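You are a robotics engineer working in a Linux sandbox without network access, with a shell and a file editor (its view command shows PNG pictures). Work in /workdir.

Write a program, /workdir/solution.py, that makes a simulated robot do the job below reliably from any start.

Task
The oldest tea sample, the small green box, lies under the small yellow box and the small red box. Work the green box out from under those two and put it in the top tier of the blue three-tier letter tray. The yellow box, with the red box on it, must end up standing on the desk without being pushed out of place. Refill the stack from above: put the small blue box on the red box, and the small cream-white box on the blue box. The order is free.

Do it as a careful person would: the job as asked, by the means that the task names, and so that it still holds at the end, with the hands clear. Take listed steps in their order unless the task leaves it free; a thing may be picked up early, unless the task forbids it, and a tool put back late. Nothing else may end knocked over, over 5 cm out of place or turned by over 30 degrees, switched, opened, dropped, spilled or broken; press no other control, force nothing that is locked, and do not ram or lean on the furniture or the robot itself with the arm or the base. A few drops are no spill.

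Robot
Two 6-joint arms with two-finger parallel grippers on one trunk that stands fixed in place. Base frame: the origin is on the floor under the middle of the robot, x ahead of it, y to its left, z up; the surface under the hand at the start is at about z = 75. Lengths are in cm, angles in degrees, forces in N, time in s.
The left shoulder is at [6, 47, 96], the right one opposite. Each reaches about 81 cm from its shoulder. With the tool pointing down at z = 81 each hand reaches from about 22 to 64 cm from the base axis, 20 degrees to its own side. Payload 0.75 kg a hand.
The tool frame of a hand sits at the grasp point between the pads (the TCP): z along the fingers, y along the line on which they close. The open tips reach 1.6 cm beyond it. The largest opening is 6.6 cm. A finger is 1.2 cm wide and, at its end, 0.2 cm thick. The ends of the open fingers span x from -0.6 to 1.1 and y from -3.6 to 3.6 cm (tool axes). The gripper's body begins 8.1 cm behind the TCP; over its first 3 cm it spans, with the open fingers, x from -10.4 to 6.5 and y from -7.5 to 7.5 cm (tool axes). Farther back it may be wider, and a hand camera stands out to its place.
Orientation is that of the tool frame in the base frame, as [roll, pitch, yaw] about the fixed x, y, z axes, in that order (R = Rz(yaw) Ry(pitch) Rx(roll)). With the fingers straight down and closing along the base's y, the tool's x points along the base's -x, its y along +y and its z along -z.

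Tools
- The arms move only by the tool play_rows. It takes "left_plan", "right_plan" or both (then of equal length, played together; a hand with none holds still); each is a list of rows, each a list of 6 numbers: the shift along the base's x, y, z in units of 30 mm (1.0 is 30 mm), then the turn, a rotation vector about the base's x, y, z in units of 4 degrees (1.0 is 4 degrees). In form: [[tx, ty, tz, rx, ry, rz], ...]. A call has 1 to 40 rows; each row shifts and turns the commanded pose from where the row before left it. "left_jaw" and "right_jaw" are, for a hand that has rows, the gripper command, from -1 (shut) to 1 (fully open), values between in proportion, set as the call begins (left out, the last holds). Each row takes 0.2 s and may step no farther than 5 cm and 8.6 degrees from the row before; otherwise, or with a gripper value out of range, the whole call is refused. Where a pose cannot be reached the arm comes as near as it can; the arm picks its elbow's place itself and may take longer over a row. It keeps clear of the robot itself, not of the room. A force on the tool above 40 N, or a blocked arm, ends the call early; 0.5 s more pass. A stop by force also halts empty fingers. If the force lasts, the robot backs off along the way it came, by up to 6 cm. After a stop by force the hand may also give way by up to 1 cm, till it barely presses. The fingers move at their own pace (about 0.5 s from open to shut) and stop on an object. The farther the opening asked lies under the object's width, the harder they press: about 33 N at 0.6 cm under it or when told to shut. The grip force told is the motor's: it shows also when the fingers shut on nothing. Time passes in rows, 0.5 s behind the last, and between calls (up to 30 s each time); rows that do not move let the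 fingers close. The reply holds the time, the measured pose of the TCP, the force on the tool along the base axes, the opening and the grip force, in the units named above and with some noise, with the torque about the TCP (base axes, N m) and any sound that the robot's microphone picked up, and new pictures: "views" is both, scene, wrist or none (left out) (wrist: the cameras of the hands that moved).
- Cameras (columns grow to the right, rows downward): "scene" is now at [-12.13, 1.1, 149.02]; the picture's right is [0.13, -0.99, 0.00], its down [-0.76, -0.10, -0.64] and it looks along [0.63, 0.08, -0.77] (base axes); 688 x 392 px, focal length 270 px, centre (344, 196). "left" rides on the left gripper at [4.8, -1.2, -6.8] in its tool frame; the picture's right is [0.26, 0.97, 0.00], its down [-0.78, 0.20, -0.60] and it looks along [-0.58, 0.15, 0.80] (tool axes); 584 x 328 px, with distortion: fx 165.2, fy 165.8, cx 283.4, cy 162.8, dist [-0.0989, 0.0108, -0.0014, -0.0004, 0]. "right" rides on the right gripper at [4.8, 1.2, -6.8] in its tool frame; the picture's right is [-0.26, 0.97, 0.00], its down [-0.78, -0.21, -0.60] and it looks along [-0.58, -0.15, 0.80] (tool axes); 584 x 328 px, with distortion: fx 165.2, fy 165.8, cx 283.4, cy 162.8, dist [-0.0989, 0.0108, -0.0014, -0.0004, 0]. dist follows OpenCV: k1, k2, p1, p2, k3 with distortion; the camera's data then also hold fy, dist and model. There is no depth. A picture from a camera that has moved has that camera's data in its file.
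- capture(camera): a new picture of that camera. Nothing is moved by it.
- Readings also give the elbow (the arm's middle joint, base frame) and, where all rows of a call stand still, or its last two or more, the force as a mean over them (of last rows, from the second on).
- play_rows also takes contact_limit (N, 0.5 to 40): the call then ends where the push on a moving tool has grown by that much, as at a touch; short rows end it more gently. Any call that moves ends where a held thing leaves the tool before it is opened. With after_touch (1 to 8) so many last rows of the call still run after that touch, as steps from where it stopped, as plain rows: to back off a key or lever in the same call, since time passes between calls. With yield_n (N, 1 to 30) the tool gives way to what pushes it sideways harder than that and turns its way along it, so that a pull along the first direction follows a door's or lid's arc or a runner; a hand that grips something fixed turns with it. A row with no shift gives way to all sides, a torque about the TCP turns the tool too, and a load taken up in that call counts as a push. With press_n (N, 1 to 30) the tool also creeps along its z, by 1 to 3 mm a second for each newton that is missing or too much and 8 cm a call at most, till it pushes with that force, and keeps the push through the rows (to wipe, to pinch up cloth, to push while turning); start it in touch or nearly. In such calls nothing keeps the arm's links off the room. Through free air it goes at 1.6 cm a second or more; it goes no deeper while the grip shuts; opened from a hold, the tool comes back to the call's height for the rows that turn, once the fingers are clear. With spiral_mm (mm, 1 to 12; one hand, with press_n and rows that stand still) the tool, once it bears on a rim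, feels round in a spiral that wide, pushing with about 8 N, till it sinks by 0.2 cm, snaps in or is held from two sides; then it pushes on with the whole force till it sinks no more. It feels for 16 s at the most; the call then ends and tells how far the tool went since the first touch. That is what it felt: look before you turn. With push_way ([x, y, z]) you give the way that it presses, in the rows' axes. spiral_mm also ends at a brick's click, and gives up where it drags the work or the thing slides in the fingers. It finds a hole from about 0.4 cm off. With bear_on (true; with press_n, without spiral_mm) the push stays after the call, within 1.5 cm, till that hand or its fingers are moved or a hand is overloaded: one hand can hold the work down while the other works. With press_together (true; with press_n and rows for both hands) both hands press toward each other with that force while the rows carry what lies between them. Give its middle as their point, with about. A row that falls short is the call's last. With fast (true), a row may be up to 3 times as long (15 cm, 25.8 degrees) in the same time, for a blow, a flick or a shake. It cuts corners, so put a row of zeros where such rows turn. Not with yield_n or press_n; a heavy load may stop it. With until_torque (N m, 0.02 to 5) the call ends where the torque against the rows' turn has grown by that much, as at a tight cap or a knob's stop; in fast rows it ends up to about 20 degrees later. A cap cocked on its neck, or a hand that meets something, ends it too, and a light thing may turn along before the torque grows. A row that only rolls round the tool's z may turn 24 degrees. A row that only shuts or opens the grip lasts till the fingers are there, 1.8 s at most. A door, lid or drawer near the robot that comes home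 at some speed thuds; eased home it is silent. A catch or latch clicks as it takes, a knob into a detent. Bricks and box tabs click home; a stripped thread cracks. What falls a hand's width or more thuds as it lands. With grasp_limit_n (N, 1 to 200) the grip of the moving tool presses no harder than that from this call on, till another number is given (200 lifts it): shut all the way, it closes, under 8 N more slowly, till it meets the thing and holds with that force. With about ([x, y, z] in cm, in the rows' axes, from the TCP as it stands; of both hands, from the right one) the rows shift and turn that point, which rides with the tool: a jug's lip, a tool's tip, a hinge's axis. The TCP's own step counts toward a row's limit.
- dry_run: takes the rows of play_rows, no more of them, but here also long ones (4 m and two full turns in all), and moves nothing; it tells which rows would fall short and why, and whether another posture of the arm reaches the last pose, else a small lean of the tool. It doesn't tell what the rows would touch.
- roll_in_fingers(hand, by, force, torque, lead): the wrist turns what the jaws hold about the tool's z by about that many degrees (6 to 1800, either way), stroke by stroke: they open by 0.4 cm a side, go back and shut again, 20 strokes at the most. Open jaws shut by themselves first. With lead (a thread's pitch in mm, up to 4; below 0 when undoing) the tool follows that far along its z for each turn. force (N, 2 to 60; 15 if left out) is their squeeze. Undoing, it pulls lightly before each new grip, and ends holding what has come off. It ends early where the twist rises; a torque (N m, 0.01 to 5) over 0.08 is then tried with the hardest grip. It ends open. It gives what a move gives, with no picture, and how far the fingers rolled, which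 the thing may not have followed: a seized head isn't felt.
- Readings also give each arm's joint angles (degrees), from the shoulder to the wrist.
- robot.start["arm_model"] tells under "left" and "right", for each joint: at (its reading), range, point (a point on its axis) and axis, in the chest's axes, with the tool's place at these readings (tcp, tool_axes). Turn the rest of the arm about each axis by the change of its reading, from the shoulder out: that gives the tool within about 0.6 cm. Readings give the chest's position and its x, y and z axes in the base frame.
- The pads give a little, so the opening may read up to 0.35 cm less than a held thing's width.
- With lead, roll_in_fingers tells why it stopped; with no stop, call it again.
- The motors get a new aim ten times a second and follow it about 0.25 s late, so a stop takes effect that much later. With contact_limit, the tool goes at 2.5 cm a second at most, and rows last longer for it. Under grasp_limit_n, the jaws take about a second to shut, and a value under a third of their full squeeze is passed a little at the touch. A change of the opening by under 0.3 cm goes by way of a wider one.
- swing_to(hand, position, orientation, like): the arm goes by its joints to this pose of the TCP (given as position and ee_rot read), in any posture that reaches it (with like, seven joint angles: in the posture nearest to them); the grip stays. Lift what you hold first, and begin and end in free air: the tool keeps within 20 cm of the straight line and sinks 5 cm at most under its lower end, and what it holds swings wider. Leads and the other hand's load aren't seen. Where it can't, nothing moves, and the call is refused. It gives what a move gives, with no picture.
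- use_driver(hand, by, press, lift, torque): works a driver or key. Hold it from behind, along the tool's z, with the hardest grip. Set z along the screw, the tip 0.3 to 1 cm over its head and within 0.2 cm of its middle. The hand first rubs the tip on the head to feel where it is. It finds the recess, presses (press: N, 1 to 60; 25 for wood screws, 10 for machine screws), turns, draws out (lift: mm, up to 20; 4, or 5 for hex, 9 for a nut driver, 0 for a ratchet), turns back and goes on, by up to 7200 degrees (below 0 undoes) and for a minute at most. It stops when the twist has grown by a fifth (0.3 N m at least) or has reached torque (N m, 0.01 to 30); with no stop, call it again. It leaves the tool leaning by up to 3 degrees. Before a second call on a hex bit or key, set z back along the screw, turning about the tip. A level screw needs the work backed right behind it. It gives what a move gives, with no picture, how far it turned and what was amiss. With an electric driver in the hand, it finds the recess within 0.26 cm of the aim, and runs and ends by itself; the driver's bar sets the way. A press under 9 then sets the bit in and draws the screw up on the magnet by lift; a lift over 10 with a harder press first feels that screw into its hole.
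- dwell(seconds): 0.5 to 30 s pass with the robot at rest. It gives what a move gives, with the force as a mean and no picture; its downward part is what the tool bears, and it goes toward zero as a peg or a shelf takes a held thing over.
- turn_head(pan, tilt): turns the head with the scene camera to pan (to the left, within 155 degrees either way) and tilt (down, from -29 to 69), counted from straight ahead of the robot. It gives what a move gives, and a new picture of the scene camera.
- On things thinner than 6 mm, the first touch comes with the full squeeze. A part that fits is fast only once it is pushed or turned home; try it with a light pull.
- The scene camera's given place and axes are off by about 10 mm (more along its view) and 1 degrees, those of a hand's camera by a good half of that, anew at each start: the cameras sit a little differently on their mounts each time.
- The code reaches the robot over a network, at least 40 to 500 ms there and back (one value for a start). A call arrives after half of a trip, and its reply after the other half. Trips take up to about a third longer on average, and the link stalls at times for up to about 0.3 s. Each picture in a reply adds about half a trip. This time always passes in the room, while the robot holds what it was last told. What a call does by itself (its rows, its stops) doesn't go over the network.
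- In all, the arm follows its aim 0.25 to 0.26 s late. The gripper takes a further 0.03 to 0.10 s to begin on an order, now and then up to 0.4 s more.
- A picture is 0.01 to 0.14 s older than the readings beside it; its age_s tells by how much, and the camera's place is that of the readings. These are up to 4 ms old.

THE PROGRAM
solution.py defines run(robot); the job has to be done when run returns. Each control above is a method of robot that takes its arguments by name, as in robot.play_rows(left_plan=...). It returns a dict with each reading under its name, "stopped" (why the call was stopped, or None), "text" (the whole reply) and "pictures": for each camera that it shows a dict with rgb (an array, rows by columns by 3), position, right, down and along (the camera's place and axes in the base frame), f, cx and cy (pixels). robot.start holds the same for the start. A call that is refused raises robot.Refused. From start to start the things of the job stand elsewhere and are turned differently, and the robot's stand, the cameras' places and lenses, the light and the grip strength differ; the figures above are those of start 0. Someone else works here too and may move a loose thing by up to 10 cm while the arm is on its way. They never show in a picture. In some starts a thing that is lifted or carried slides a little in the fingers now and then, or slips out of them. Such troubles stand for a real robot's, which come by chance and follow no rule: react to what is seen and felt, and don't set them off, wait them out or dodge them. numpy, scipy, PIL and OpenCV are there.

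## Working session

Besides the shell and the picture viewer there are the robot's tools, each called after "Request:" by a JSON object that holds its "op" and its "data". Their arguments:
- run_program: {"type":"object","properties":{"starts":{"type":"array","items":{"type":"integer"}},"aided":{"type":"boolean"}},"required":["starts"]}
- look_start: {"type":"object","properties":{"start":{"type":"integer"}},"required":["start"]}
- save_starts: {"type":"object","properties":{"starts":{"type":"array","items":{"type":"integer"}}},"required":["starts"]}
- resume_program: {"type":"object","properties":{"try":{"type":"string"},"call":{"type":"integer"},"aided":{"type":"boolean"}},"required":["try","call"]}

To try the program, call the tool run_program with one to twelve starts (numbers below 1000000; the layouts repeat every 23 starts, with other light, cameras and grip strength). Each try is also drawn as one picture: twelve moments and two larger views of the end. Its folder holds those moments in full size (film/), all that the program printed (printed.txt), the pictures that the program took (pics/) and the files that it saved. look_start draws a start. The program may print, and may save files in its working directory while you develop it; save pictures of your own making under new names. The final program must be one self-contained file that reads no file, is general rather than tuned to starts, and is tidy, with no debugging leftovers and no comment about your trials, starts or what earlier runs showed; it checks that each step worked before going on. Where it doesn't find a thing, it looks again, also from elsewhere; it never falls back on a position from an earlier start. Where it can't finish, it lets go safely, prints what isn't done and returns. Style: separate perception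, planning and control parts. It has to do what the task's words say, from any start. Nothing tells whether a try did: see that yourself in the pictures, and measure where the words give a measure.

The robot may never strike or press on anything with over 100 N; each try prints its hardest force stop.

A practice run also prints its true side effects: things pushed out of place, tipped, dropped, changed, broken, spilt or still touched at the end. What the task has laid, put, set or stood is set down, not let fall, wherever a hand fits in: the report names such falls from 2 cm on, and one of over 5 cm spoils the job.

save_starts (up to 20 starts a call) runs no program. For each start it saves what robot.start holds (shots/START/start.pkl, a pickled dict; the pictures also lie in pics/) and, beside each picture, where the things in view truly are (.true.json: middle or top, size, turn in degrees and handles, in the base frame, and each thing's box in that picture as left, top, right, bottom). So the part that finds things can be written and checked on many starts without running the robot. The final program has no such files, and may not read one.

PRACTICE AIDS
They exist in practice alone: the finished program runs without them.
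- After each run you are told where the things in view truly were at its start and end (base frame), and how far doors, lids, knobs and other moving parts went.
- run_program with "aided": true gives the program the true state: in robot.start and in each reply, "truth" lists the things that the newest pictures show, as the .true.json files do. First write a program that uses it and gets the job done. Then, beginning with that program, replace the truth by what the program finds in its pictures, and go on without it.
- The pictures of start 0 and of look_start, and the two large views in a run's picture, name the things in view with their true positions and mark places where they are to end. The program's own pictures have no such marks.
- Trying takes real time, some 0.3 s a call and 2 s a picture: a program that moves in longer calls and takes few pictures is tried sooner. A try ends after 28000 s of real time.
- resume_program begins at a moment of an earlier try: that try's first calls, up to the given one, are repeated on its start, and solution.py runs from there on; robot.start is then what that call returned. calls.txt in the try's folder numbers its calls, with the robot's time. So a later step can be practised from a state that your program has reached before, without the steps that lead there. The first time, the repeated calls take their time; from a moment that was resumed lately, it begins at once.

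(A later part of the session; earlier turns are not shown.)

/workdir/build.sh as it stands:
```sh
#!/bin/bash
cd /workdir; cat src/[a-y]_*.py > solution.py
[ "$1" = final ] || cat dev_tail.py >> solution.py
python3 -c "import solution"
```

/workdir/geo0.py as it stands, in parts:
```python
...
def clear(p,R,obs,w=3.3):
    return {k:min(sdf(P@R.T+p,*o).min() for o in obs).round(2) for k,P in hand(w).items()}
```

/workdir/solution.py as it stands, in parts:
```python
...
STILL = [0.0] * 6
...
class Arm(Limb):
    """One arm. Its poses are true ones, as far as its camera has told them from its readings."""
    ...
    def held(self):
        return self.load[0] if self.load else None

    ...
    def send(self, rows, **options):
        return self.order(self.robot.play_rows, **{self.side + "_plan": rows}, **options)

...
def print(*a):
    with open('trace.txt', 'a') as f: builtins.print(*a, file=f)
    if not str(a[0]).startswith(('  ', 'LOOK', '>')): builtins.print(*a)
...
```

```bash
cd /workdir && cat > dev_fault.py <<'E'

# ---- development: drops a box on purpose, to test the recovery
FAULTS = FAULT_LIST
_fault = {}
_follow = Arm.follow
def _follow2(self, aims, **options):
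    import inspect as _i
    if self.load and _fault and self.held.colour == _fault['colour']:
        names = [f.function for f in _i.stack(0)]
        if _fault['phase'] in names and len(aims) > _fault['least']:
            if _fault['skip'] > 0:
                _fault['skip'] -= 1
            else:
                k = max(1, int(_fault['share'] * (len(aims) - 1))); _fault.clear()
                _follow(self, aims[:k + 1], **options)
                print('FAULT drop', self.held.colour, 'at', (self.pose @ self.held.pose)[:3, 3])
                self.robot.play_rows(**{self.side + '_plan': [STILL] * 3, self.side + '_jaw': 1})
                self.robot.play_rows(**{self.side + '_plan': [STILL] * 3, self.side + '_jaw': -1})
                self.send([STILL] * 2)
    return _follow(self, aims, **options)
Arm.follow = _follow2
_run3 = run
def run(robot):
    rng = np.random.default_rng(int(robot.start['pictures']['scene']['rgb'].sum()))
    c, p, least, skip = FAULTS[rng.integers(len(FAULTS))]
    _fault.clear(); _fault.update(colour=c, phase=p, least=least, skip=skip, share=rng.uniform(0.1, 1.0))
    _run3(robot)
E
cat > fault.sh <<'E'
#!/bin/bash
cd /workdir; ./build.sh; echo "FAULT_LIST = $1" >> solution.py; cat dev_fault.py >> solution.py; python3 -c "import solution"
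E
chmod +x fault.sh; ./fault.sh "[('green','travel',4,0),('green','travel',4,1),('blue','travel',4,0),('white','travel',4,0),('green','pull',6,1),('yellow','restore',3,0),('yellow','pull',3,0),('blue','transfer',2,0)]"
```

```text
(no output)
```

Request:
{"op": "run_program", "data": {"starts": [64,65,67,68,69,70,71,73]}}

```text
start 64: the program ran to its end; ended at 890 s after 301 calls; force stops 0; side effects: sample e1 was dropped, not set down; picture: runs/020_start64/film.png
truly, at the start (base frame, cm): tea sample box middle [32.0, 5.8, 77.2], turned -90.0 degrees; out-tray stack upper tier top [65.0, 2.5, 97.0], turned -90.0 degrees; tea sample box middle [43.9, -5.2, 77.2], turned 90.0 degrees; tea sample box middle [32.0, 5.8, 86.2], turned -90.0 degrees; tea sample box middle [23.9, -13.6, 77.2], turned -21.0 degrees; tea sample box middle [32.0, 5.8, 81.7], turned -90.0 degrees; tied bundle of flat boxes middle [42.5, 36.0, 82.5], turned -86.0 degrees; flat gift box middle [43.4, 34.6, 77.8], turned -94.0 degrees; flat gift box middle [42.4, 35.3, 76.2], turned -90.0 degrees; flat gift box middle [43.4, 36.1, 77.0], turned -87.0 degrees; flat gift box middle [42.5, 35.6, 75.4], turned -90.0 degrees
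truly, at the end (base frame, cm): tea sample box middle [61.3, -4.6, 99.2], turned -60.0 degrees; out-tray stack upper tier top [65.0, 2.5, 97.0], turned -90.0 degrees; tea sample box middle [32.9, 3.8, 86.2], turned -58.0 degrees; tea sample box middle [32.3, 5.3, 81.7], turned -94.0 degrees; tea sample box middle [23.9, -13.6, 77.2], turned -21.0 degrees; tied bundle of flat boxes middle [42.5, 36.0, 82.5], turned -86.0 degrees; flat gift box middle [43.4, 34.6, 77.8], turned -94.0 degrees; flat gift box middle [43.4, 36.1, 77.0], turned -87.0 degrees; flat gift box middle [42.4, 35.3, 76.2], turned -90.0 degrees; flat gift box middle [42.5, 35.6, 75.4], turned -90.0 degrees; tea sample box middle [32.1, 5.5, 77.2], turned -91.0 degrees
pair [ 0.   -0.25] [ 0.01 -0.27]
the blue box is not seen where it was
FAULT drop blue at [33.4   3.99 92.2 ]
the blue box slipped out of the right hand
the blue box is not seen where it was
the blue box is not seen where it was
the blue box is not seen where it was
the red box is not seen where it was
the blue box is not seen where it was
the blue box is not seen where it was
the blue box is not seen where it was
the blue box is not seen where it was
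the blue box is not seen where it was
the blue box is not seen where it was
the blue box is not seen where it was
the blue box is not seen where it was
Not done: the blue box does not stand on the red.
Not done: the white box does not stand on the blue.

start 65: the program ran to its end; ended at 361 s after 154 calls; force stops 0; side effects: none; picture: runs/020_start65/film.png
truly, at the start (base frame, cm): tea sample box middle [32.0, 5.8, 77.2], turned -90.0 degrees; out-tray stack upper tier top [65.0, 2.5, 97.0], turned -90.0 degrees; tea sample box middle [43.4, -4.1, 77.2], turned 35.0 degrees; tea sample box middle [32.0, 5.8, 86.2], turned -90.0 degrees; tea sample box middle [22.0, -18.4, 77.3], turned -77.0 degrees; tea sample box middle [32.0, 5.8, 81.7], turned -90.0 degrees; tied bundle of flat boxes middle [42.5, 36.0, 82.5], turned -86.0 degrees; flat gift box middle [43.4, 34.6, 77.8], turned -94.0 degrees; flat gift box middle [42.4, 35.3, 76.2], turned -90.0 degrees; red ledger middle [65.0, 3.0, 87.4], turned -90.0 degrees; flat gift box middle [43.4, 36.1, 77.0], turned -87.0 degrees; out-tray stack middle [65.0, 2.5, 88.3], turned -90.0 degrees; flat gift box middle [42.5, 35.6, 75.4], turned -90.0 degrees
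truly, at the end (base frame, cm): tea sample box middle [61.6, -2.2, 99.2], turned -51.0 degrees; out-tray stack upper tier top [65.0, 2.5, 97.0], turned -90.0 degrees; tea sample box middle [31.7, 5.5, 86.2], turned 89.0 degrees; tea sample box middle [32.0, 5.7, 81.7], turned -91.0 degrees; tea sample box middle [31.7, 5.6, 90.7], turned 88.0 degrees; tied bundle of flat boxes middle [42.5, 36.0, 82.5], turned -86.0 degrees; flat gift box middle [43.4, 34.6, 77.8], turned -94.0 degrees; flat gift box middle [43.4, 36.1, 77.0], turned -87.0 degrees; flat gift box middle [42.4, 35.3, 76.2], turned -90.0 degrees; flat gift box middle [42.5, 35.6, 75.4], turned -90.0 degrees; tea sample box middle [31.9, 5.7, 77.2], turned -91.0 degrees
pair [-0.11 -0.1 ] [-0.07 -0.05]
FAULT drop blue at [43.56 -3.88 79.91]

start 67: the program ran to its end; ended at 315 s after 151 calls; force stops 0; side effects: none; picture: runs/020_start67/film.png
truly, at the start (base frame, cm): tea sample box middle [32.0, 0.8, 77.2], turned -90.0 degrees; out-tray stack upper tier top [65.0, -2.5, 97.0], turned -90.0 degrees; tea sample box middle [38.6, -18.5, 77.2], turned 29.0 degrees; tea sample box middle [32.0, 0.8, 86.2], turned -90.0 degrees; tea sample box middle [28.6, -10.5, 77.2], turned -85.0 degrees; tea sample box middle [32.0, 0.8, 81.7], turned -90.0 degrees; tied bundle of flat boxes middle [42.5, 31.0, 82.5], turned -86.0 degrees; red ledger middle [65.0, -2.0, 87.4], turned -90.0 degrees; flat gift box middle [43.4, 29.6, 77.8], turned -94.0 degrees; out-tray stack middle [65.0, -2.5, 88.3], turned -90.0 degrees; flat gift box middle [42.4, 30.3, 76.2], turned -90.0 degrees; flat gift box middle [43.4, 31.1, 77.0], turned -87.0 degrees
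truly, at the end (base frame, cm): tea sample box middle [61.5, -8.2, 99.2], turned -70.0 degrees; out-tray stack upper tier top [65.0, -2.5, 97.0], turned -90.0 degrees; tea sample box middle [31.9, 0.8, 86.2], turned 90.0 degrees; tea sample box middle [31.9, 0.8, 81.7], turned -90.0 degrees; tea sample box middle [32.2, 0.7, 90.7], turned -91.0 degrees; tied bundle of flat boxes middle [42.9, 32.3, 82.5], turned -87.0 degrees; flat gift box middle [43.8, 30.9, 77.8], turned -95.0 degrees; flat gift box middle [43.8, 32.3, 77.0], turned -88.0 degrees; flat gift box middle [42.8, 31.5, 76.2], turned -91.0 degrees; flat gift box middle [42.9, 31.8, 75.4], turned -91.0 degrees; tea sample box middle [31.9, 0.7, 77.2], turned -90.0 degrees
FAULT drop green at [31.73  8.29 77.74]
pair [-0.05 -0.1 ] [-0.06 -0.14]
the blue box is not seen where it was

start 68: the program ran to its end; ended at 399 s after 159 calls; force stops 0; side effects: sample f1 tipped; sample f1 was dropped, not set down; tea sample box was let fall 10 cm into its place; picture: runs/020_start68/film.png
truly, at the start (base frame, cm): tea sample box middle [32.0, 5.8, 77.2], turned -90.0 degrees; out-tray stack upper tier top [65.0, 2.5, 97.0], turned -90.0 degrees; tea sample box middle [40.2, -15.7, 77.2], turned -152.0 degrees; tea sample box middle [32.0, 5.8, 86.2], turned -90.0 degrees; tea sample box middle [28.6, -11.1, 77.2], turned -51.0 degrees; tea sample box middle [32.0, 5.8, 81.7], turned -90.0 degrees; red ledger middle [65.0, 3.0, 87.4], turned -90.0 degrees; out-tray stack middle [65.0, 2.5, 88.3], turned -90.0 degrees; tied bundle of flat boxes middle [42.5, 36.0, 82.5], turned -86.0 degrees
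truly, at the end (base frame, cm): tea sample box middle [61.7, -2.1, 100.7], turned -80.0 degrees; out-tray stack upper tier top [65.0, 2.5, 97.0], turned -90.0 degrees; tea sample box middle [31.9, 6.4, 86.2], turned 91.0 degrees; tea sample box middle [31.9, 6.3, 81.7], turned -90.0 degrees; tea sample box middle [31.8, 6.4, 90.7], turned -91.0 degrees; tied bundle of flat boxes middle [42.5, 36.0, 82.5], turned -86.0 degrees; flat gift box middle [43.4, 34.6, 77.8], turned -94.0 degrees; flat gift box middle [43.4, 36.1, 77.0], turned -87.0 degrees; flat gift box middle [42.4, 35.3, 76.2], turned -90.0 degrees; flat gift box middle [42.5, 35.6, 75.4], turned -90.0 degrees; tea sample box middle [31.8, 6.1, 77.2], turned -90.0 degrees
pair [-0.01  0.38] [-0.01  0.38]
FAULT drop green at [ 55.44  -6.58 110.72]
the green box slipped out of the right hand
the white box is not seen where it was

start 69: the program ran to its end; ended at 358 s after 160 calls; force stops 0; side effects: none; picture: runs/020_start69/film.png
truly, at the start (base frame, cm): tea sample box middle [32.0, 5.8, 77.2], turned -90.0 degrees; out-tray stack upper tier top [65.0, 2.5, 97.0], turned -90.0 degrees; tea sample box middle [37.3, -4.8, 77.2], turned 126.0 degrees; tea sample box middle [32.0, 5.8, 86.2], turned -90.0 degrees; tea sample box middle [38.6, -14.8, 77.2], turned 103.0 degrees; tea sample box middle [32.0, 5.8, 81.7], turned -90.0 degrees; tied bundle of flat boxes middle [42.5, 36.0, 82.5], turned -86.0 degrees; red ledger middle [65.0, 3.0, 87.4], turned -90.0 degrees; flat gift box middle [43.4, 34.5, 77.8], turned -94.0 degrees; out-tray stack middle [65.0, 2.5, 88.3], turned -90.0 degrees
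truly, at the end (base frame, cm): tea sample box middle [61.0, -4.6, 99.2], turned -61.0 degrees; out-tray stack upper tier top [65.0, 2.5, 97.0], turned -90.0 degrees; tea sample box middle [32.0, 6.9, 86.2], turned 90.0 degrees; tea sample box middle [32.0, 6.0, 81.7], turned -90.0 degrees; tea sample box middle [32.0, 7.0, 90.7], turned 89.0 degrees; tied bundle of flat boxes middle [42.5, 36.0, 82.5], turned -86.0 degrees; flat gift box middle [43.4, 34.5, 77.8], turned -94.0 degrees; flat gift box middle [43.4, 36.1, 77.0], turned -87.0 degrees; flat gift box middle [42.4, 35.3, 76.2], turned -90.0 degrees; flat gift box middle [42.5, 35.6, 75.4], turned -90.0 degrees; tea sample box middle [32.0, 5.9, 77.2], turned -90.0 degrees
pair [0.06 0.06] [0.03 0.07]
the blue box is not seen where it was
FAULT drop blue at [30.23 -3.04 80.  ]

start 70: the program ran to its end; ended at 450 s after 221 calls; force stops 1, the hardest at 40 N; side effects: none; picture: runs/020_start70/film.png
truly, at the start (base frame, cm): tea sample box middle [32.0, 5.8, 77.2], turned -90.0 degrees; out-tray stack upper tier top [65.0, 2.5, 97.0], turned -90.0 degrees; tea sample box middle [40.9, -6.6, 77.2], turned 52.0 degrees; tea sample box middle [32.0, 5.8, 86.2], turned -90.0 degrees; tea sample box middle [24.1, -8.7, 77.2], turned -69.0 degrees; tea sample box middle [32.0, 5.8, 81.7], turned -90.0 degrees; tied bundle of flat boxes middle [42.5, 36.0, 82.5], turned -86.0 degrees; flat gift box middle [43.4, 34.6, 77.8], turned -94.0 degrees; flat gift box middle [42.4, 35.3, 76.2], turned -90.0 degrees; flat gift box middle [43.4, 36.1, 77.0], turned -87.0 degrees
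truly, at the end (base frame, cm): tea sample box middle [60.9, -4.1, 99.2], turned -60.0 degrees; out-tray stack upper tier top [65.0, 2.5, 97.0], turned -90.0 degrees; tea sample box middle [32.2, 6.0, 86.2], turned 92.0 degrees; tea sample box middle [32.2, 5.8, 81.7], turned -89.0 degrees; tea sample box middle [32.1, 6.2, 90.7], turned 91.0 degrees; tied bundle of flat boxes middle [42.5, 36.0, 82.5], turned -86.0 degrees; flat gift box middle [43.4, 34.6, 77.8], turned -94.0 degrees; flat gift box middle [43.4, 36.1, 77.0], turned -87.0 degrees; flat gift box middle [42.4, 35.3, 76.2], turned -90.0 degrees; flat gift box middle [42.5, 35.6, 75.4], turned -90.0 degrees; tea sample box middle [31.9, 5.8, 77.2], turned -86.0 degrees
FAULT drop yellow at [34.81  5.85 83.37]
the yellow box has slid in the fingers
the yellow box did not touch down where it should
the yellow box did not touch down where it should
pair [-0.18  0.01] [-0.17  0.01]

start 71: the program ran to its end; ended at 391 s after 191 calls; force stops 0; side effects: none; picture: runs/020_start71/film.png
truly, at the start (base frame, cm): tea sample box middle [32.0, 0.8, 77.2], turned -90.0 degrees; out-tray stack upper tier top [65.0, -2.5, 97.0], turned -90.0 degrees; tea sample box middle [29.0, -11.6, 77.2], turned 169.0 degrees; tea sample box middle [32.0, 0.8, 86.2], turned -90.0 degrees; tea sample box middle [31.7, -22.3, 77.3], turned -159.0 degrees; tea sample box middle [32.0, 0.8, 81.7], turned -90.0 degrees; tied bundle of flat boxes middle [42.5, 31.0, 82.5], turned -86.0 degrees; flat gift box middle [43.4, 29.6, 77.8], turned -94.0 degrees; flat gift box middle [42.4, 30.3, 76.2], turned -90.0 degrees; flat gift box middle [43.4, 31.1, 77.0], turned -87.0 degrees; flat gift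 box middle [42.5, 30.6, 75.4], turned -90.0 degrees; out-tray stack middle [65.0, -2.5, 88.3], turned -90.0 degrees; red ledger middle [65.0, -2.0, 87.4], turned -90.0 degrees
truly, at the end (base frame, cm): tea sample box middle [66.4, -5.2, 99.2], turned -49.0 degrees; out-tray stack upper tier top [65.0, -2.5, 97.0], turned -90.0 degrees; tea sample box middle [31.8, 0.7, 86.2], turned 89.0 degrees; tea sample box middle [31.9, 0.6, 81.7], turned -91.0 degrees; tea sample box middle [31.2, 0.5, 90.7], turned 87.0 degrees; tied bundle of flat boxes middle [42.5, 31.0, 82.5], turned -86.0 degrees; flat gift box middle [43.4, 29.6, 77.8], turned -94.0 degrees; flat gift box middle [43.4, 31.1, 77.0], turned -87.0 degrees; flat gift box middle [42.4, 30.3, 76.2], turned -90.0 degrees; flat gift box middle [42.5, 30.6, 75.4], turned -90.0 degrees; tea sample box middle [31.8, 0.7, 77.2], turned -91.0 degrees
pair [-0.06 -0.13] [-0.05 -0.17]
FAULT drop blue at [ 29.09 -11.26  79.2 ]
the white box is not seen where it was set down

start 73: the program ran to its end; ended at 687 s after 191 calls; force stops 0; side effects: sample f1 was dropped, not set down; tea sample box was let fall 13 cm into its place; picture: runs/020_start73/film.png
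truly, at the start (base frame, cm): tea sample box middle [32.0, 5.8, 77.2], turned -90.0 degrees; out-tray stack upper tier top [65.0, 2.5, 97.0], turned -90.0 degrees; tea sample box middle [46.4, -11.2, 77.2], turned 45.0 degrees; tea sample box middle [32.0, 5.8, 86.2], turned -90.0 degrees; tea sample box middle [31.6, -10.1, 77.2], turned -176.0 degrees; tea sample box middle [32.0, 5.8, 81.7], turned -90.0 degrees; tied bundle of flat boxes middle [42.5, 36.0, 82.5], turned -86.0 degrees; flat gift box middle [43.4, 34.6, 77.8], turned -94.0 degrees; flat gift box middle [42.4, 35.3, 76.2], turned -90.0 degrees; flat gift box middle [43.4, 36.1, 77.0], turned -87.0 degrees; flat gift box middle [42.5, 35.6, 75.4], turned -90.0 degrees
truly, at the end (base frame, cm): tea sample box middle [33.5, 5.8, 86.2], turned -68.0 degrees; out-tray stack upper tier top [65.0, 2.5, 97.0], turned -90.0 degrees; tea sample box middle [46.4, -11.2, 77.2], turned 45.0 degrees; tea sample box middle [32.2, 5.5, 81.7], turned -89.0 degrees; tea sample box middle [31.6, -10.1, 77.2], turned -176.0 degrees; tied bundle of flat boxes middle [42.5, 36.0, 82.5], turned -86.0 degrees; flat gift box middle [43.4, 34.6, 77.8], turned -94.0 degrees; flat gift box middle [43.4, 36.1, 77.0], turned -87.0 degrees; flat gift box middle [42.4, 35.3, 76.2], turned -90.0 degrees; flat gift box middle [42.5, 35.6, 75.4], turned -90.0 degrees; tea sample box middle [32.2, 5.5, 77.2], turned -89.0 degrees
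pair [ 0.03 -0.22] [ 0.37 -0.24]
FAULT drop green at [34.16  6.33 99.98]
the green box slipped out of the right hand
the green box is not seen where it was
the green box is not seen where it was
there is no way to get at the green box
there is no way to get at the green box
there is no way to get at the green box
there is no way to get at the green box
there is no way to get at the green box
there is no way to get at the green box
the green box is not seen where it was
there is no way to get at the green box
there is no way to get at the green box
there is no way to get at the green box
there is no way to get at the green box
Not done: the green box does not stand on the tray.
Not done: the blue box does not stand on the red.
Not done: the white box does not stand on the blue.
```

```bash
cd /workdir && cut -c1-180 runs/020_start67/trace.txt | awk '/> take right green/{f=1} f{n++} n&&n<42' | tail -32
```

```text
  #36 jaw r 0.0 -> w5.80 moved [ 0.05  0.09  0.09  0.65 -0.27 -0.03] F[-2. -9.  5.] 14.8
  #37 t78 r n1 to (29.38 1.45 79.53 az-0.3 t50.3) miss [-0.02  0.03 -0.17] [-0.1  0.2 -0.1] F[ 2.  9. -9.] w5.80  
  #38 t80 r n5 to (29.40 4.28 79.57 az3.7 t50.4) miss [ 0.11 -0.31 -0.14] [-0.6  0.2 -0.2] F[ -3. -15.   5.] w5.80  
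  #39 t81 r n1 to (29.40 4.28 79.57 az3.7 t50.4) miss [-0.   -0.02 -0.1 ] [-0.1 -0.1 -0.1] F[ -2. -13.   5.] w5.80  
FAULT drop green at [31.73  8.29 77.74]
  #44 t90 r n8 to (29.49 8.65 79.62 az13.7 t50.5) miss [0.14 3.35 0.06] [0.3 0.4 7.3] F[ -5. -23.   8.] w5.80  
  #45 t92 r n6 to (29.49 8.65 79.62 az13.7 t50.5) miss [-0.02  0.54  0.55] [ 0.4 -0.3  1. ] F[  4.  19. -10.] w5.83  
  #46 t94 r n2 to (29.49 8.65 79.62 az13.7 t50.5) miss [-0.1  -0.03  0.02] [ 0.3  0.1 -0.1] F[ 0. -3.  6.] w5.83  
  #47 t96 r n7 to (29.23 8.97 84.08 az16.7 t50.5) miss [-0.07 -0.09 -0.08] [-0.1 -0.  -0.4] F[ 2. 18. -8.] w5.83  
  #48 t100 r n14 to (21.11 10.45 89.30 az21.7 t50.6) miss [ 0.1   0.04 -0.23] [-0.5 -0.1  0.1] F[ 1. -1. -9.] w5.83  
> restore
   held yellow [-0.01  0.01 -0.01  0.04 -0.07 -0.01]
LOOK 10 #49 [-0.02  0.02  0.01  0.05 -0.04 -0.02] blue[s1.00 n24 38.5 -18.3 119] cpu 0.4
  #50 t104 l n4 to (32.61 1.14 82.08 az-0.0 t-9.1) miss [0.09 0.23 0.15] [ 0.1 -0.1  0.4] F[ 3. -4.  5.] w5.80  
  #51 t106 l n1 to (32.61 1.14 82.08 az-0.0 t-9.1) miss [ 0.08 -0.23  0.06] [-0.4 -0.1 -0. ] F[-11.  18.   2.] w5.80  
> lower left 
  #52 t107 l n2 to (32.65 1.03 81.11 az-0.0 t-9.1) miss [-0.1   0.04  0.09] [ 0.   0.  -0.3] F[ 3. -3.  5.] w5.80  
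  #53 t108 l n2 to (32.61 1.14 80.08 az-0.0 t-9.1) miss [-0.12  0.08 -0.09] [ 0.5  0.3 -0.1] F[-8. 14.  4.] w5.80  
  #54 t110 l n4 to (32.61 1.14 78.68 az-0.0 t-9.1) miss [-0.07  0.03  0.5 ] [-0.3 -0.2 -0.1] F[-2.  3.  8.] w5.80  
  #56 jaw l 6.6 -> w6.59 moved [ 0.02 -0.04 -0.03 -0.1  -0.1  -0.09] F[ 6. -9.  1.] 0.1
> withdraw left
  #57 t116 l n4 to (32.25 1.15 82.64 az-0.1 t-8.9) miss [ 0.08  0.05 -0.67] [0.6 0.5 0. ] F[-0.  1. -9.] w6.59  
  #58 t118 l n4 to (32.03 1.20 85.47 az-0.1 t-9.4) miss [-0.03  0.12 -0.33] [ 0.3  0.2 -0. ] F[ 0.  0. -9.] w6.59  
  #59 t120 l n4 to (31.70 1.32 88.64 az-0.2 t-9.6) miss [-0.03 -0.   -0.45] [0.3 0.2 0.1] F[ 0.  1. -9.] w6.59  
> inspect left yellow
  #60 t122 l n6 to (31.68 7.32 88.19 az-0.1 t-9.8) miss [-0.28  0.08 -0.03] [0.6 0.4 0.3] F[ 1. -3.  6.] w6.59  
LOOK 11 #61 [ 0.06 -0.03 -0.04  0.04 -0.    0.04] tray[s0.97 n27 64.9 -2.4 0] blue[s1.00 n18 38.5 -18.2 119] white[s0.85 n35 28.5 -10.2 6] cpu 0.8
  #62 t127 l n5 to (31.69 11.32 91.19 az-0.1 t-9.8) miss [ 0.12 -0.19  0.58] [-0.6 -0.3  0. ] F[ 2. -3.  6.] w6.59  
LOOK 12 #63 [ 0.06  0.07  0.09  0.13 -0.1   0.01] tray[s0.95 n28 64.9 -2.3 -1] blue[s1.00 n25 38.5 -18.2 119] white[s0.92 n32 28.5 -10.2 6] yellow[s1.00 n22 31.9 1.1 0] cpu 0.6
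   singly ('yellow', array([31.94,  1.14]), 0) ('red', array([31.93,  1.1 ]), 0)
> deliver right
> put right 
```

View /workdir/runs/020_start67/film.png

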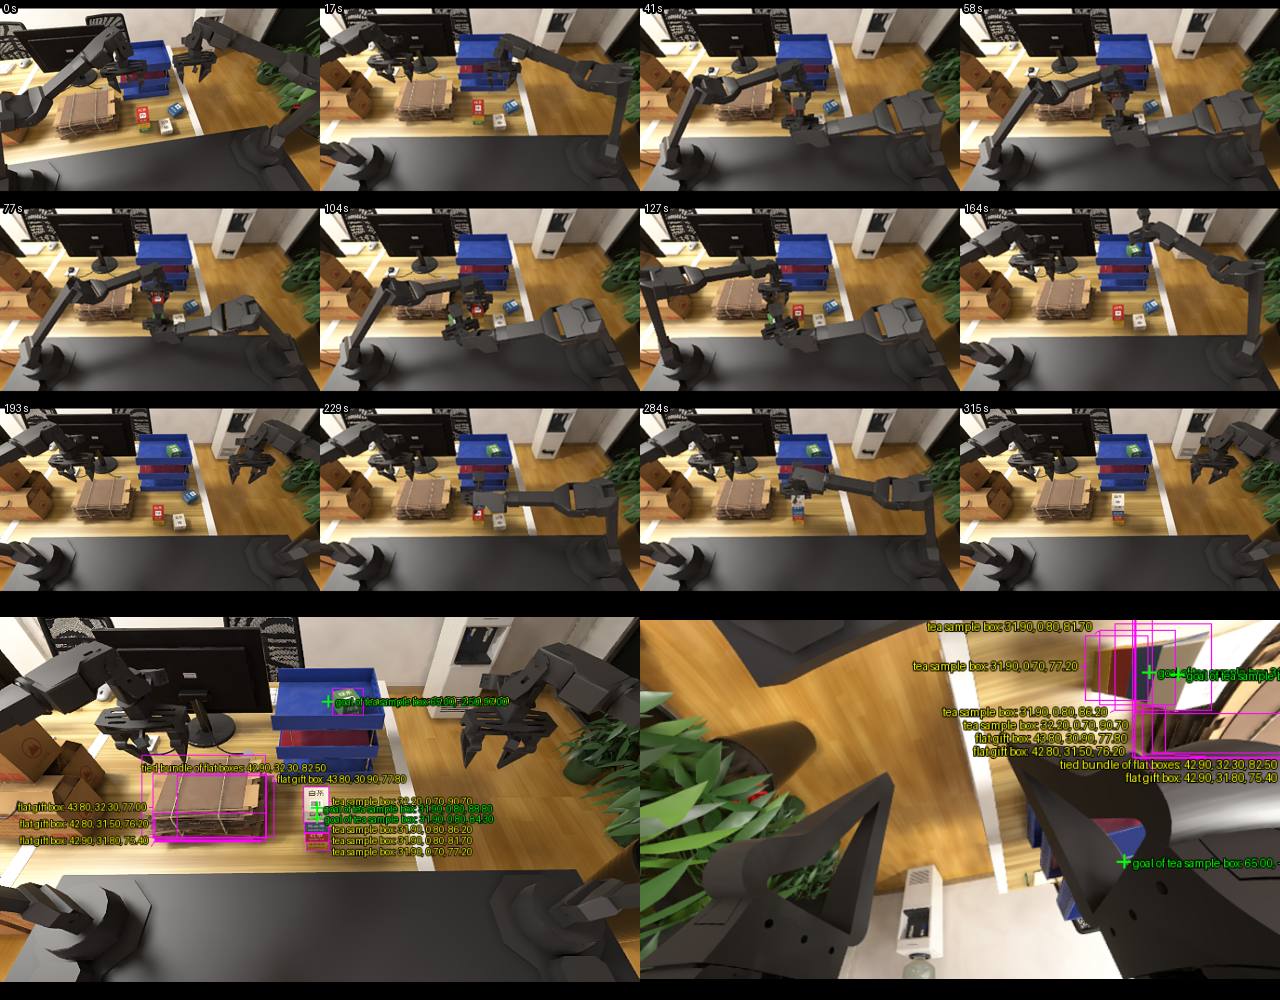

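```bash
cd /workdir && ls && wc -l src/*.py && cat build.sh fault.sh && cat src/a_geometry.py
```

```text
K.npy
K2.npy
build.sh
colours.py
dev_fault.py
dev_tail.py
devhead.py
ed.py
fault.sh
feas.py
fing.py
fing0.py
fing1.py
fric.py
fric2.py
fric3.py
geo0.py
lib.py
meanf.py
ov.py
pics
pl.py
pool.pkl
runs
shape.py
sheet.py
shots
show.py
shows.py
solution.py
src
src_v1
src_v2
src_v3
src_v4
src_v5
src_v6
start0
t_all.py
t_calls.py
t_cand.py
t_cap.py
t_dbg.py
t_find.py
t_flip.py
t_gap.py
t_gap2.py
t_gate.py
t_lead.py
t_load.py
t_load2.py
t_map.py
t_obs.py
t_path.py
t_pl.py
t_plan.py
t_pool.py
t_pool2.py
t_re.py
t_re2.py
t_route.py
t_sep.py
t_seq.py
t_shove.py
t_strain.py
t_tmp.py
t_vant.py
t_way.py
t_way2.py
t_wrist.py
tr.py
truecam.py
truthw.py
view
vis0.py
  263 src/a_geometry.py
  567 src/b_perception.py
  294 src/c_planning.py
  211 src/d_control.py
  496 src/e_task.py
 1831 total
#!/bin/bash
cd /workdir; cat src/[a-y]_*.py > solution.py
[ "$1" = final ] || cat dev_tail.py >> solution.py
python3 -c "import solution"
#!/bin/bash
cd /workdir; ./build.sh; echo "FAULT_LIST = $1" >> solution.py; cat dev_fault.py >> solution.py; python3 -c "import solution"
"""Works the green tea box out from under its stack, files it in the letter tray, refills the stack.

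The left hand holds the yellow box, with the red one on it, just clear of the green box while the
right hand slides that out, and then sets the two down where they stood. Every grip and set-down is
lined up with the hand's own camera. Lengths are in cm, angles in degrees, poses are 4 x 4 matrices.
"""
import copy
import itertools
from dataclasses import dataclass
from functools import partial

import cv2
import numpy as np
from scipy.spatial.transform import Rotation

# ======================================================================================
# Geometry
# ======================================================================================

DESK = 75.0
BOX = np.array([3.75, 3.0, 2.25])      # half sizes of a tea box: length, width, height
TIER = np.array([12.0, 15.0, 2.5])     # half sizes of a tier of the tray
TIER_PITCH = 10.8
TOP_FLOOR = 2 * TIER_PITCH + 0.4       # heights of the top tier's floor and rim over the desk
TOP_RIM = 2 * TIER_PITCH + 2 * TIER[2]
OPEN = 6.6
HANDS = ("left", "right")
UP = np.array([0.0, 0.0, 1.0])

# Sections of a finger in the tool frame: z, x from, x to, inner and outer y beyond half the opening.
FINGER = np.array([[-7.5, -1.7, 2.1, 0.55, 2.55], [-5.6, -1.7, 2.1, 0.55, 2.55],
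                   [-5.2, -2.6, 3.1, 0.55, 2.55], [-4.0, -2.5, 3.0, 0.45, 2.4],
                   [-2.0, -1.6, 2.0, 0.3, 1.8], [0.0, -0.9, 1.3, 0.1, 0.9],
                   [1.6, -0.4, 0.9, 0.0, 0.25]])
TIP = 1.6
PINCH = 0.8 * UP        # the middle of where the pads bear on a box


def unit(vectors):
    return vectors / np.linalg.norm(vectors, axis=-1, keepdims=True)


def rot(vector):
    return Rotation.from_rotvec(vector, degrees=True).as_matrix()


def rotvec(matrix):
    return Rotation.from_matrix(matrix).as_rotvec(degrees=True)


def frame(position=(0, 0, 0), rotation=np.eye(3)):
    pose = np.eye(4)
    pose[:3, :3], pose[:3, 3] = rotation, position
    return pose


def level(position, yaw):
    return frame(position, rot([0, 0, yaw]))


def inverse(pose):
    return frame(-pose[:3, :3].T @ pose[:3, 3], pose[:3, :3].T)


def apply(pose, points):
    return points @ pose[:3, :3].T + pose[:3, 3]


def twist(step, pivot):
    """The motion that turns by step[3:] about the pivot and then shifts by step[:3]."""
    turn = rot(step[3:])
    return frame(pivot + step[:3] - turn @ pivot, turn)


def difference(start, end):
    """The shift and the rotation vector that lead from one pose to another."""
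    return np.r_[end[:3, 3] - start[:3, 3], rotvec(end[:3, :3] @ start[:3, :3].T)]


def stepped(pose, step):
    return twist(np.asarray(step, float), pose[:3, 3]) @ pose


def shifted(pose, shift):
    return frame(pose[:3, 3] + shift, pose[:3, :3])


def between(start, end, pace):
    """Evenly spaced poses that lead from start to end, at most pace cm or twice as many degrees apart."""
    step = difference(start, end)
    count = max(1, int(np.ceil(max(np.linalg.norm(step[:3]), np.linalg.norm(step[3:]) / 2) / pace)))
    return [stepped(start, step * (index + 1) / count) for index in range(count)]


def offset(pose, back, side, up):
    """The pose shifted backwards, to the left and up, as seen along its own heading."""
    return shifted(pose, rot([0, 0, heading(pose)]) @ (-back, side, up))


def heading(pose):
    """The direction in plan that lies square to the pose's y axis: a box's or a hand's yaw."""
    return np.degrees(np.arctan2(-pose[0, 1], pose[1, 1]))


def wrap(angle, period=360):
    return (angle + period / 2) % period - period / 2


def ramp(value, zero, one):
    return np.clip((value - zero) / (one - zero), 0, 1)


def shell(half, spacing=1.6):
    """Points on the surface of a cuboid."""
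    axes = [np.linspace(-h, h, int(np.ceil(2 * h / spacing)) + 1) for h in half]
    points = np.stack(np.meshgrid(*axes), -1).reshape(-1, 3)
    return points[np.isclose(np.abs(points), half).any(1)]


def cuboid_edges(half):
    """For each edge of a cuboid: on which side of the middle it lies, its direction, points on it."""
    for axis, side, other_side in itertools.product(range(3), (-1, 1), (-1, 1)):
        signs, along, end = np.roll([0, side, other_side], axis), np.eye(3)[axis], half[axis] - 0.4
        yield signs, along, signs * half + np.linspace(-end, end, int(np.ceil(4 * end ** 0.7)))[:, None] * along


BOX_POINTS = shell(BOX)
# A tier's edges, as points and directions; on its open side the upper edge is that of its floor.
TIER_EDGES = np.array([(point - (tuple(signs) == (0, 1, 1)) * (TOP_RIM - TOP_FLOOR) * UP, along)
                       for signs, along, points in cuboid_edges(TIER) for point in points])


class Thing:
    """A rigid thing made of cuboids, each given by its middle and its half sizes."""
    period = 180        # the turn in plan after which it looks the same

    def __init__(self, colour, pose, parts, doubt=(0.0, 0.0)):
        self.colour, self.pose = colour, pose
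        self.parts = [(np.array(middle, float), np.array(half, float)) for middle, half in parts]
        self.doubt = doubt      # how well its place and its yaw are known

    @property
    def place(self):
        return self.pose[:3, 3]

    @property
    def levels(self):
        """The heights of its foot and of the face on which something else could stand."""
        middle, half = self.parts[0]
        return self.place[2] + middle[2] + half[2] * np.array([-1, 1])

    def at(self, pose):
        return type(self)(self.colour, pose, self.parts, self.doubt)

    def moved(self, motion):
        return self.at(motion @ self.pose)

    def corners(self):
        signs = np.array(list(itertools.product((-1, 1), repeat=3)))
        return apply(self.pose, np.vstack([middle + signs * half for middle, half in self.parts]))

    def distance(self, points):
        """Signed distance of the points from its surface."""
        local = apply(inverse(self.pose), points)
        beyond = [np.abs(local - middle) - half for middle, half in self.parts]
        return np.min([np.linalg.norm(np.maximum(b, 0), axis=-1) + np.minimum(b.max(-1), 0)
                       for b in beyond], axis=0)

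    def hides(self, eye, points):
        """Which of the points it hides from the eye."""
        back = inverse(self.pose)
        start = apply(back, eye)
        rays = apply(back, points) - start + 1e-9
        hidden = np.zeros(len(points), bool)
        for middle, half in self.parts:
            low, high = (middle - half + 0.08 - start) / rays, (middle + half - 0.08 - start) / rays
            enter, leave = np.minimum(low, high).max(1), np.maximum(low, high).min(1)
            hidden |= (enter < leave) & (enter > 0) & (enter < 1)
        return hidden

    def edges(self, eye):
        """Points on the edges that face the eye, each with its edge's direction and, where the
        edge is part of the outline, the direction that leads out of the outline. That one fades
        as the face beside the edge is seen more and more aslant, for then its colour is lost."""
        found = []
        for middle, half in self.parts:
            seen_from = apply(inverse(self.pose), eye) - middle
            for signs, along, points in cuboid_edges(half):
                facing = (signs * seen_from - half) / np.linalg.norm(seen_from)
                faces = np.count_nonzero(facing > 0)
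                if faces:
                    outward = unit(np.cross(along, signs * half - seen_from))
                    outward *= (faces == 1) * np.sign(outward @ signs) * ramp(facing.max(), 0.08, 0.28)
                    found += [(middle + point, along, outward) for point in points]
        points, along, outward = np.reshape(found, (-1, 3, 3)).transpose(1, 0, 2)
        turn = self.pose[:3, :3].T
        return apply(self.pose, points), along @ turn, outward @ turn


def tier_parts(height):
    """The floor and the three walls of a tier of the tray; it is open towards its own y."""
    parts = []
    for axis, side in ((2, -1), (0, -1), (0, 1), (1, -1)):
        middle, half = (height + TIER[2]) * UP, TIER.copy()
        middle[axis] += side * (TIER[axis] - 0.2)
        half[axis] = 0.2
        parts.append((middle, half))
    return parts


class Tray(Thing):
    """The letter tray: to a hand it is a block with a rim, to a camera three tiers."""
    period = 360

    def edges(self, eye):
        eye, found = apply(inverse(self.pose), eye), []
        for height in TIER_PITCH * np.arange(3):
            points, along = TIER_EDGES[:, 0] + (height + TIER[2]) * UP, TIER_EDGES[:, 1]
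            across = unit(np.cross(along, points - eye))
            tier = Thing(self.colour, np.eye(4), tier_parts(height))
            sides = [tier.hides(eye, eye + 9 * (points + 0.7 * side * across - eye)) for side in (-1, 1)]
            found.append((points, along, across * np.subtract(*sides, dtype=float)[:, None]))
        points, along, outward = (np.concatenate(column) for column in zip(*found))
        turn = self.pose[:3, :3].T
        return apply(self.pose, points), along @ turn, outward @ turn


def letter_tray(pose, doubt=(1.5, 3.0)):
    block = (TOP_FLOOR / 2 * UP, (*TIER[:2], TOP_FLOOR / 2))
    return Tray("tray", pose, [block] + tier_parts(2 * TIER_PITCH)[1:], doubt)


def tea_box(colour, pose, doubt=(1.0, 5.0)):
    return Thing(colour, pose, [((0, 0, 0), BOX)], doubt)


def tipped(pitch):
    """The pose of a box that is tipped over one end, relative to the pose in which it lies flat."""
    return twist(np.r_[0, 0, 0, 0, pitch, 0], BOX * (np.sign(pitch), 0, -1))


def cuboid(pose, half):
    return Thing("dark", pose, [((0, 0, 0), half)])


DESKTOP = cuboid(frame((50, 0, DESK - 5)), (100, 100, 5))
# The plate on which the robot's own arms are mounted.
PLATE = cuboid(frame((-2.5, 0, 80.0)), (20, 48, 3.3))
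# The space to the left of the stack where the desk's other things lie, relative to the stack's foot.
CLUTTER = cuboid(frame((14, 34.3, 4.0)), (15.5, 20, 6.2))
# A hand behind its fingers, in the tool frame: rail, motor, the two camera housings, wrist.
HOUSINGS = [cuboid(frame(middle, rot([0, lean, 0])), half) for middle, half, lean in (
    ((0.25, 0, -8.7), (1.95, 7.5, 1.2), 0), ((-0.65, 0, -11.45), (2.85, 2.5, 1.55), 0),
    ((5.1, 0, -8.0), (0.8, 2.2, 0.8), -36), ((-8.3, 0, -11.3), (2.1, 2.2, 1.3), 25),
    ((0, 0, -17.5), (2.6, 2.6, 4.5), 0))]


def hand_parts(pose, opening):
    """A hand as cuboids, for the other hand to keep clear of and for cameras not to look through."""
    fingers = [cuboid(frame(((x0 + x1) / 2, side * (opening / 2 + y1 / 2), (z + upper[0]) / 2)),
                      ((x1 - x0) / 2, y1 / 2, (upper[0] - z) / 2))
               for (z, x0, x1, _, y1), upper in itertools.pairwise(FINGER[[0, 2, 4, 5, 6]]) for side in (-1, 1)]
    return [part.moved(pose) for part in fingers + HOUSINGS]
```

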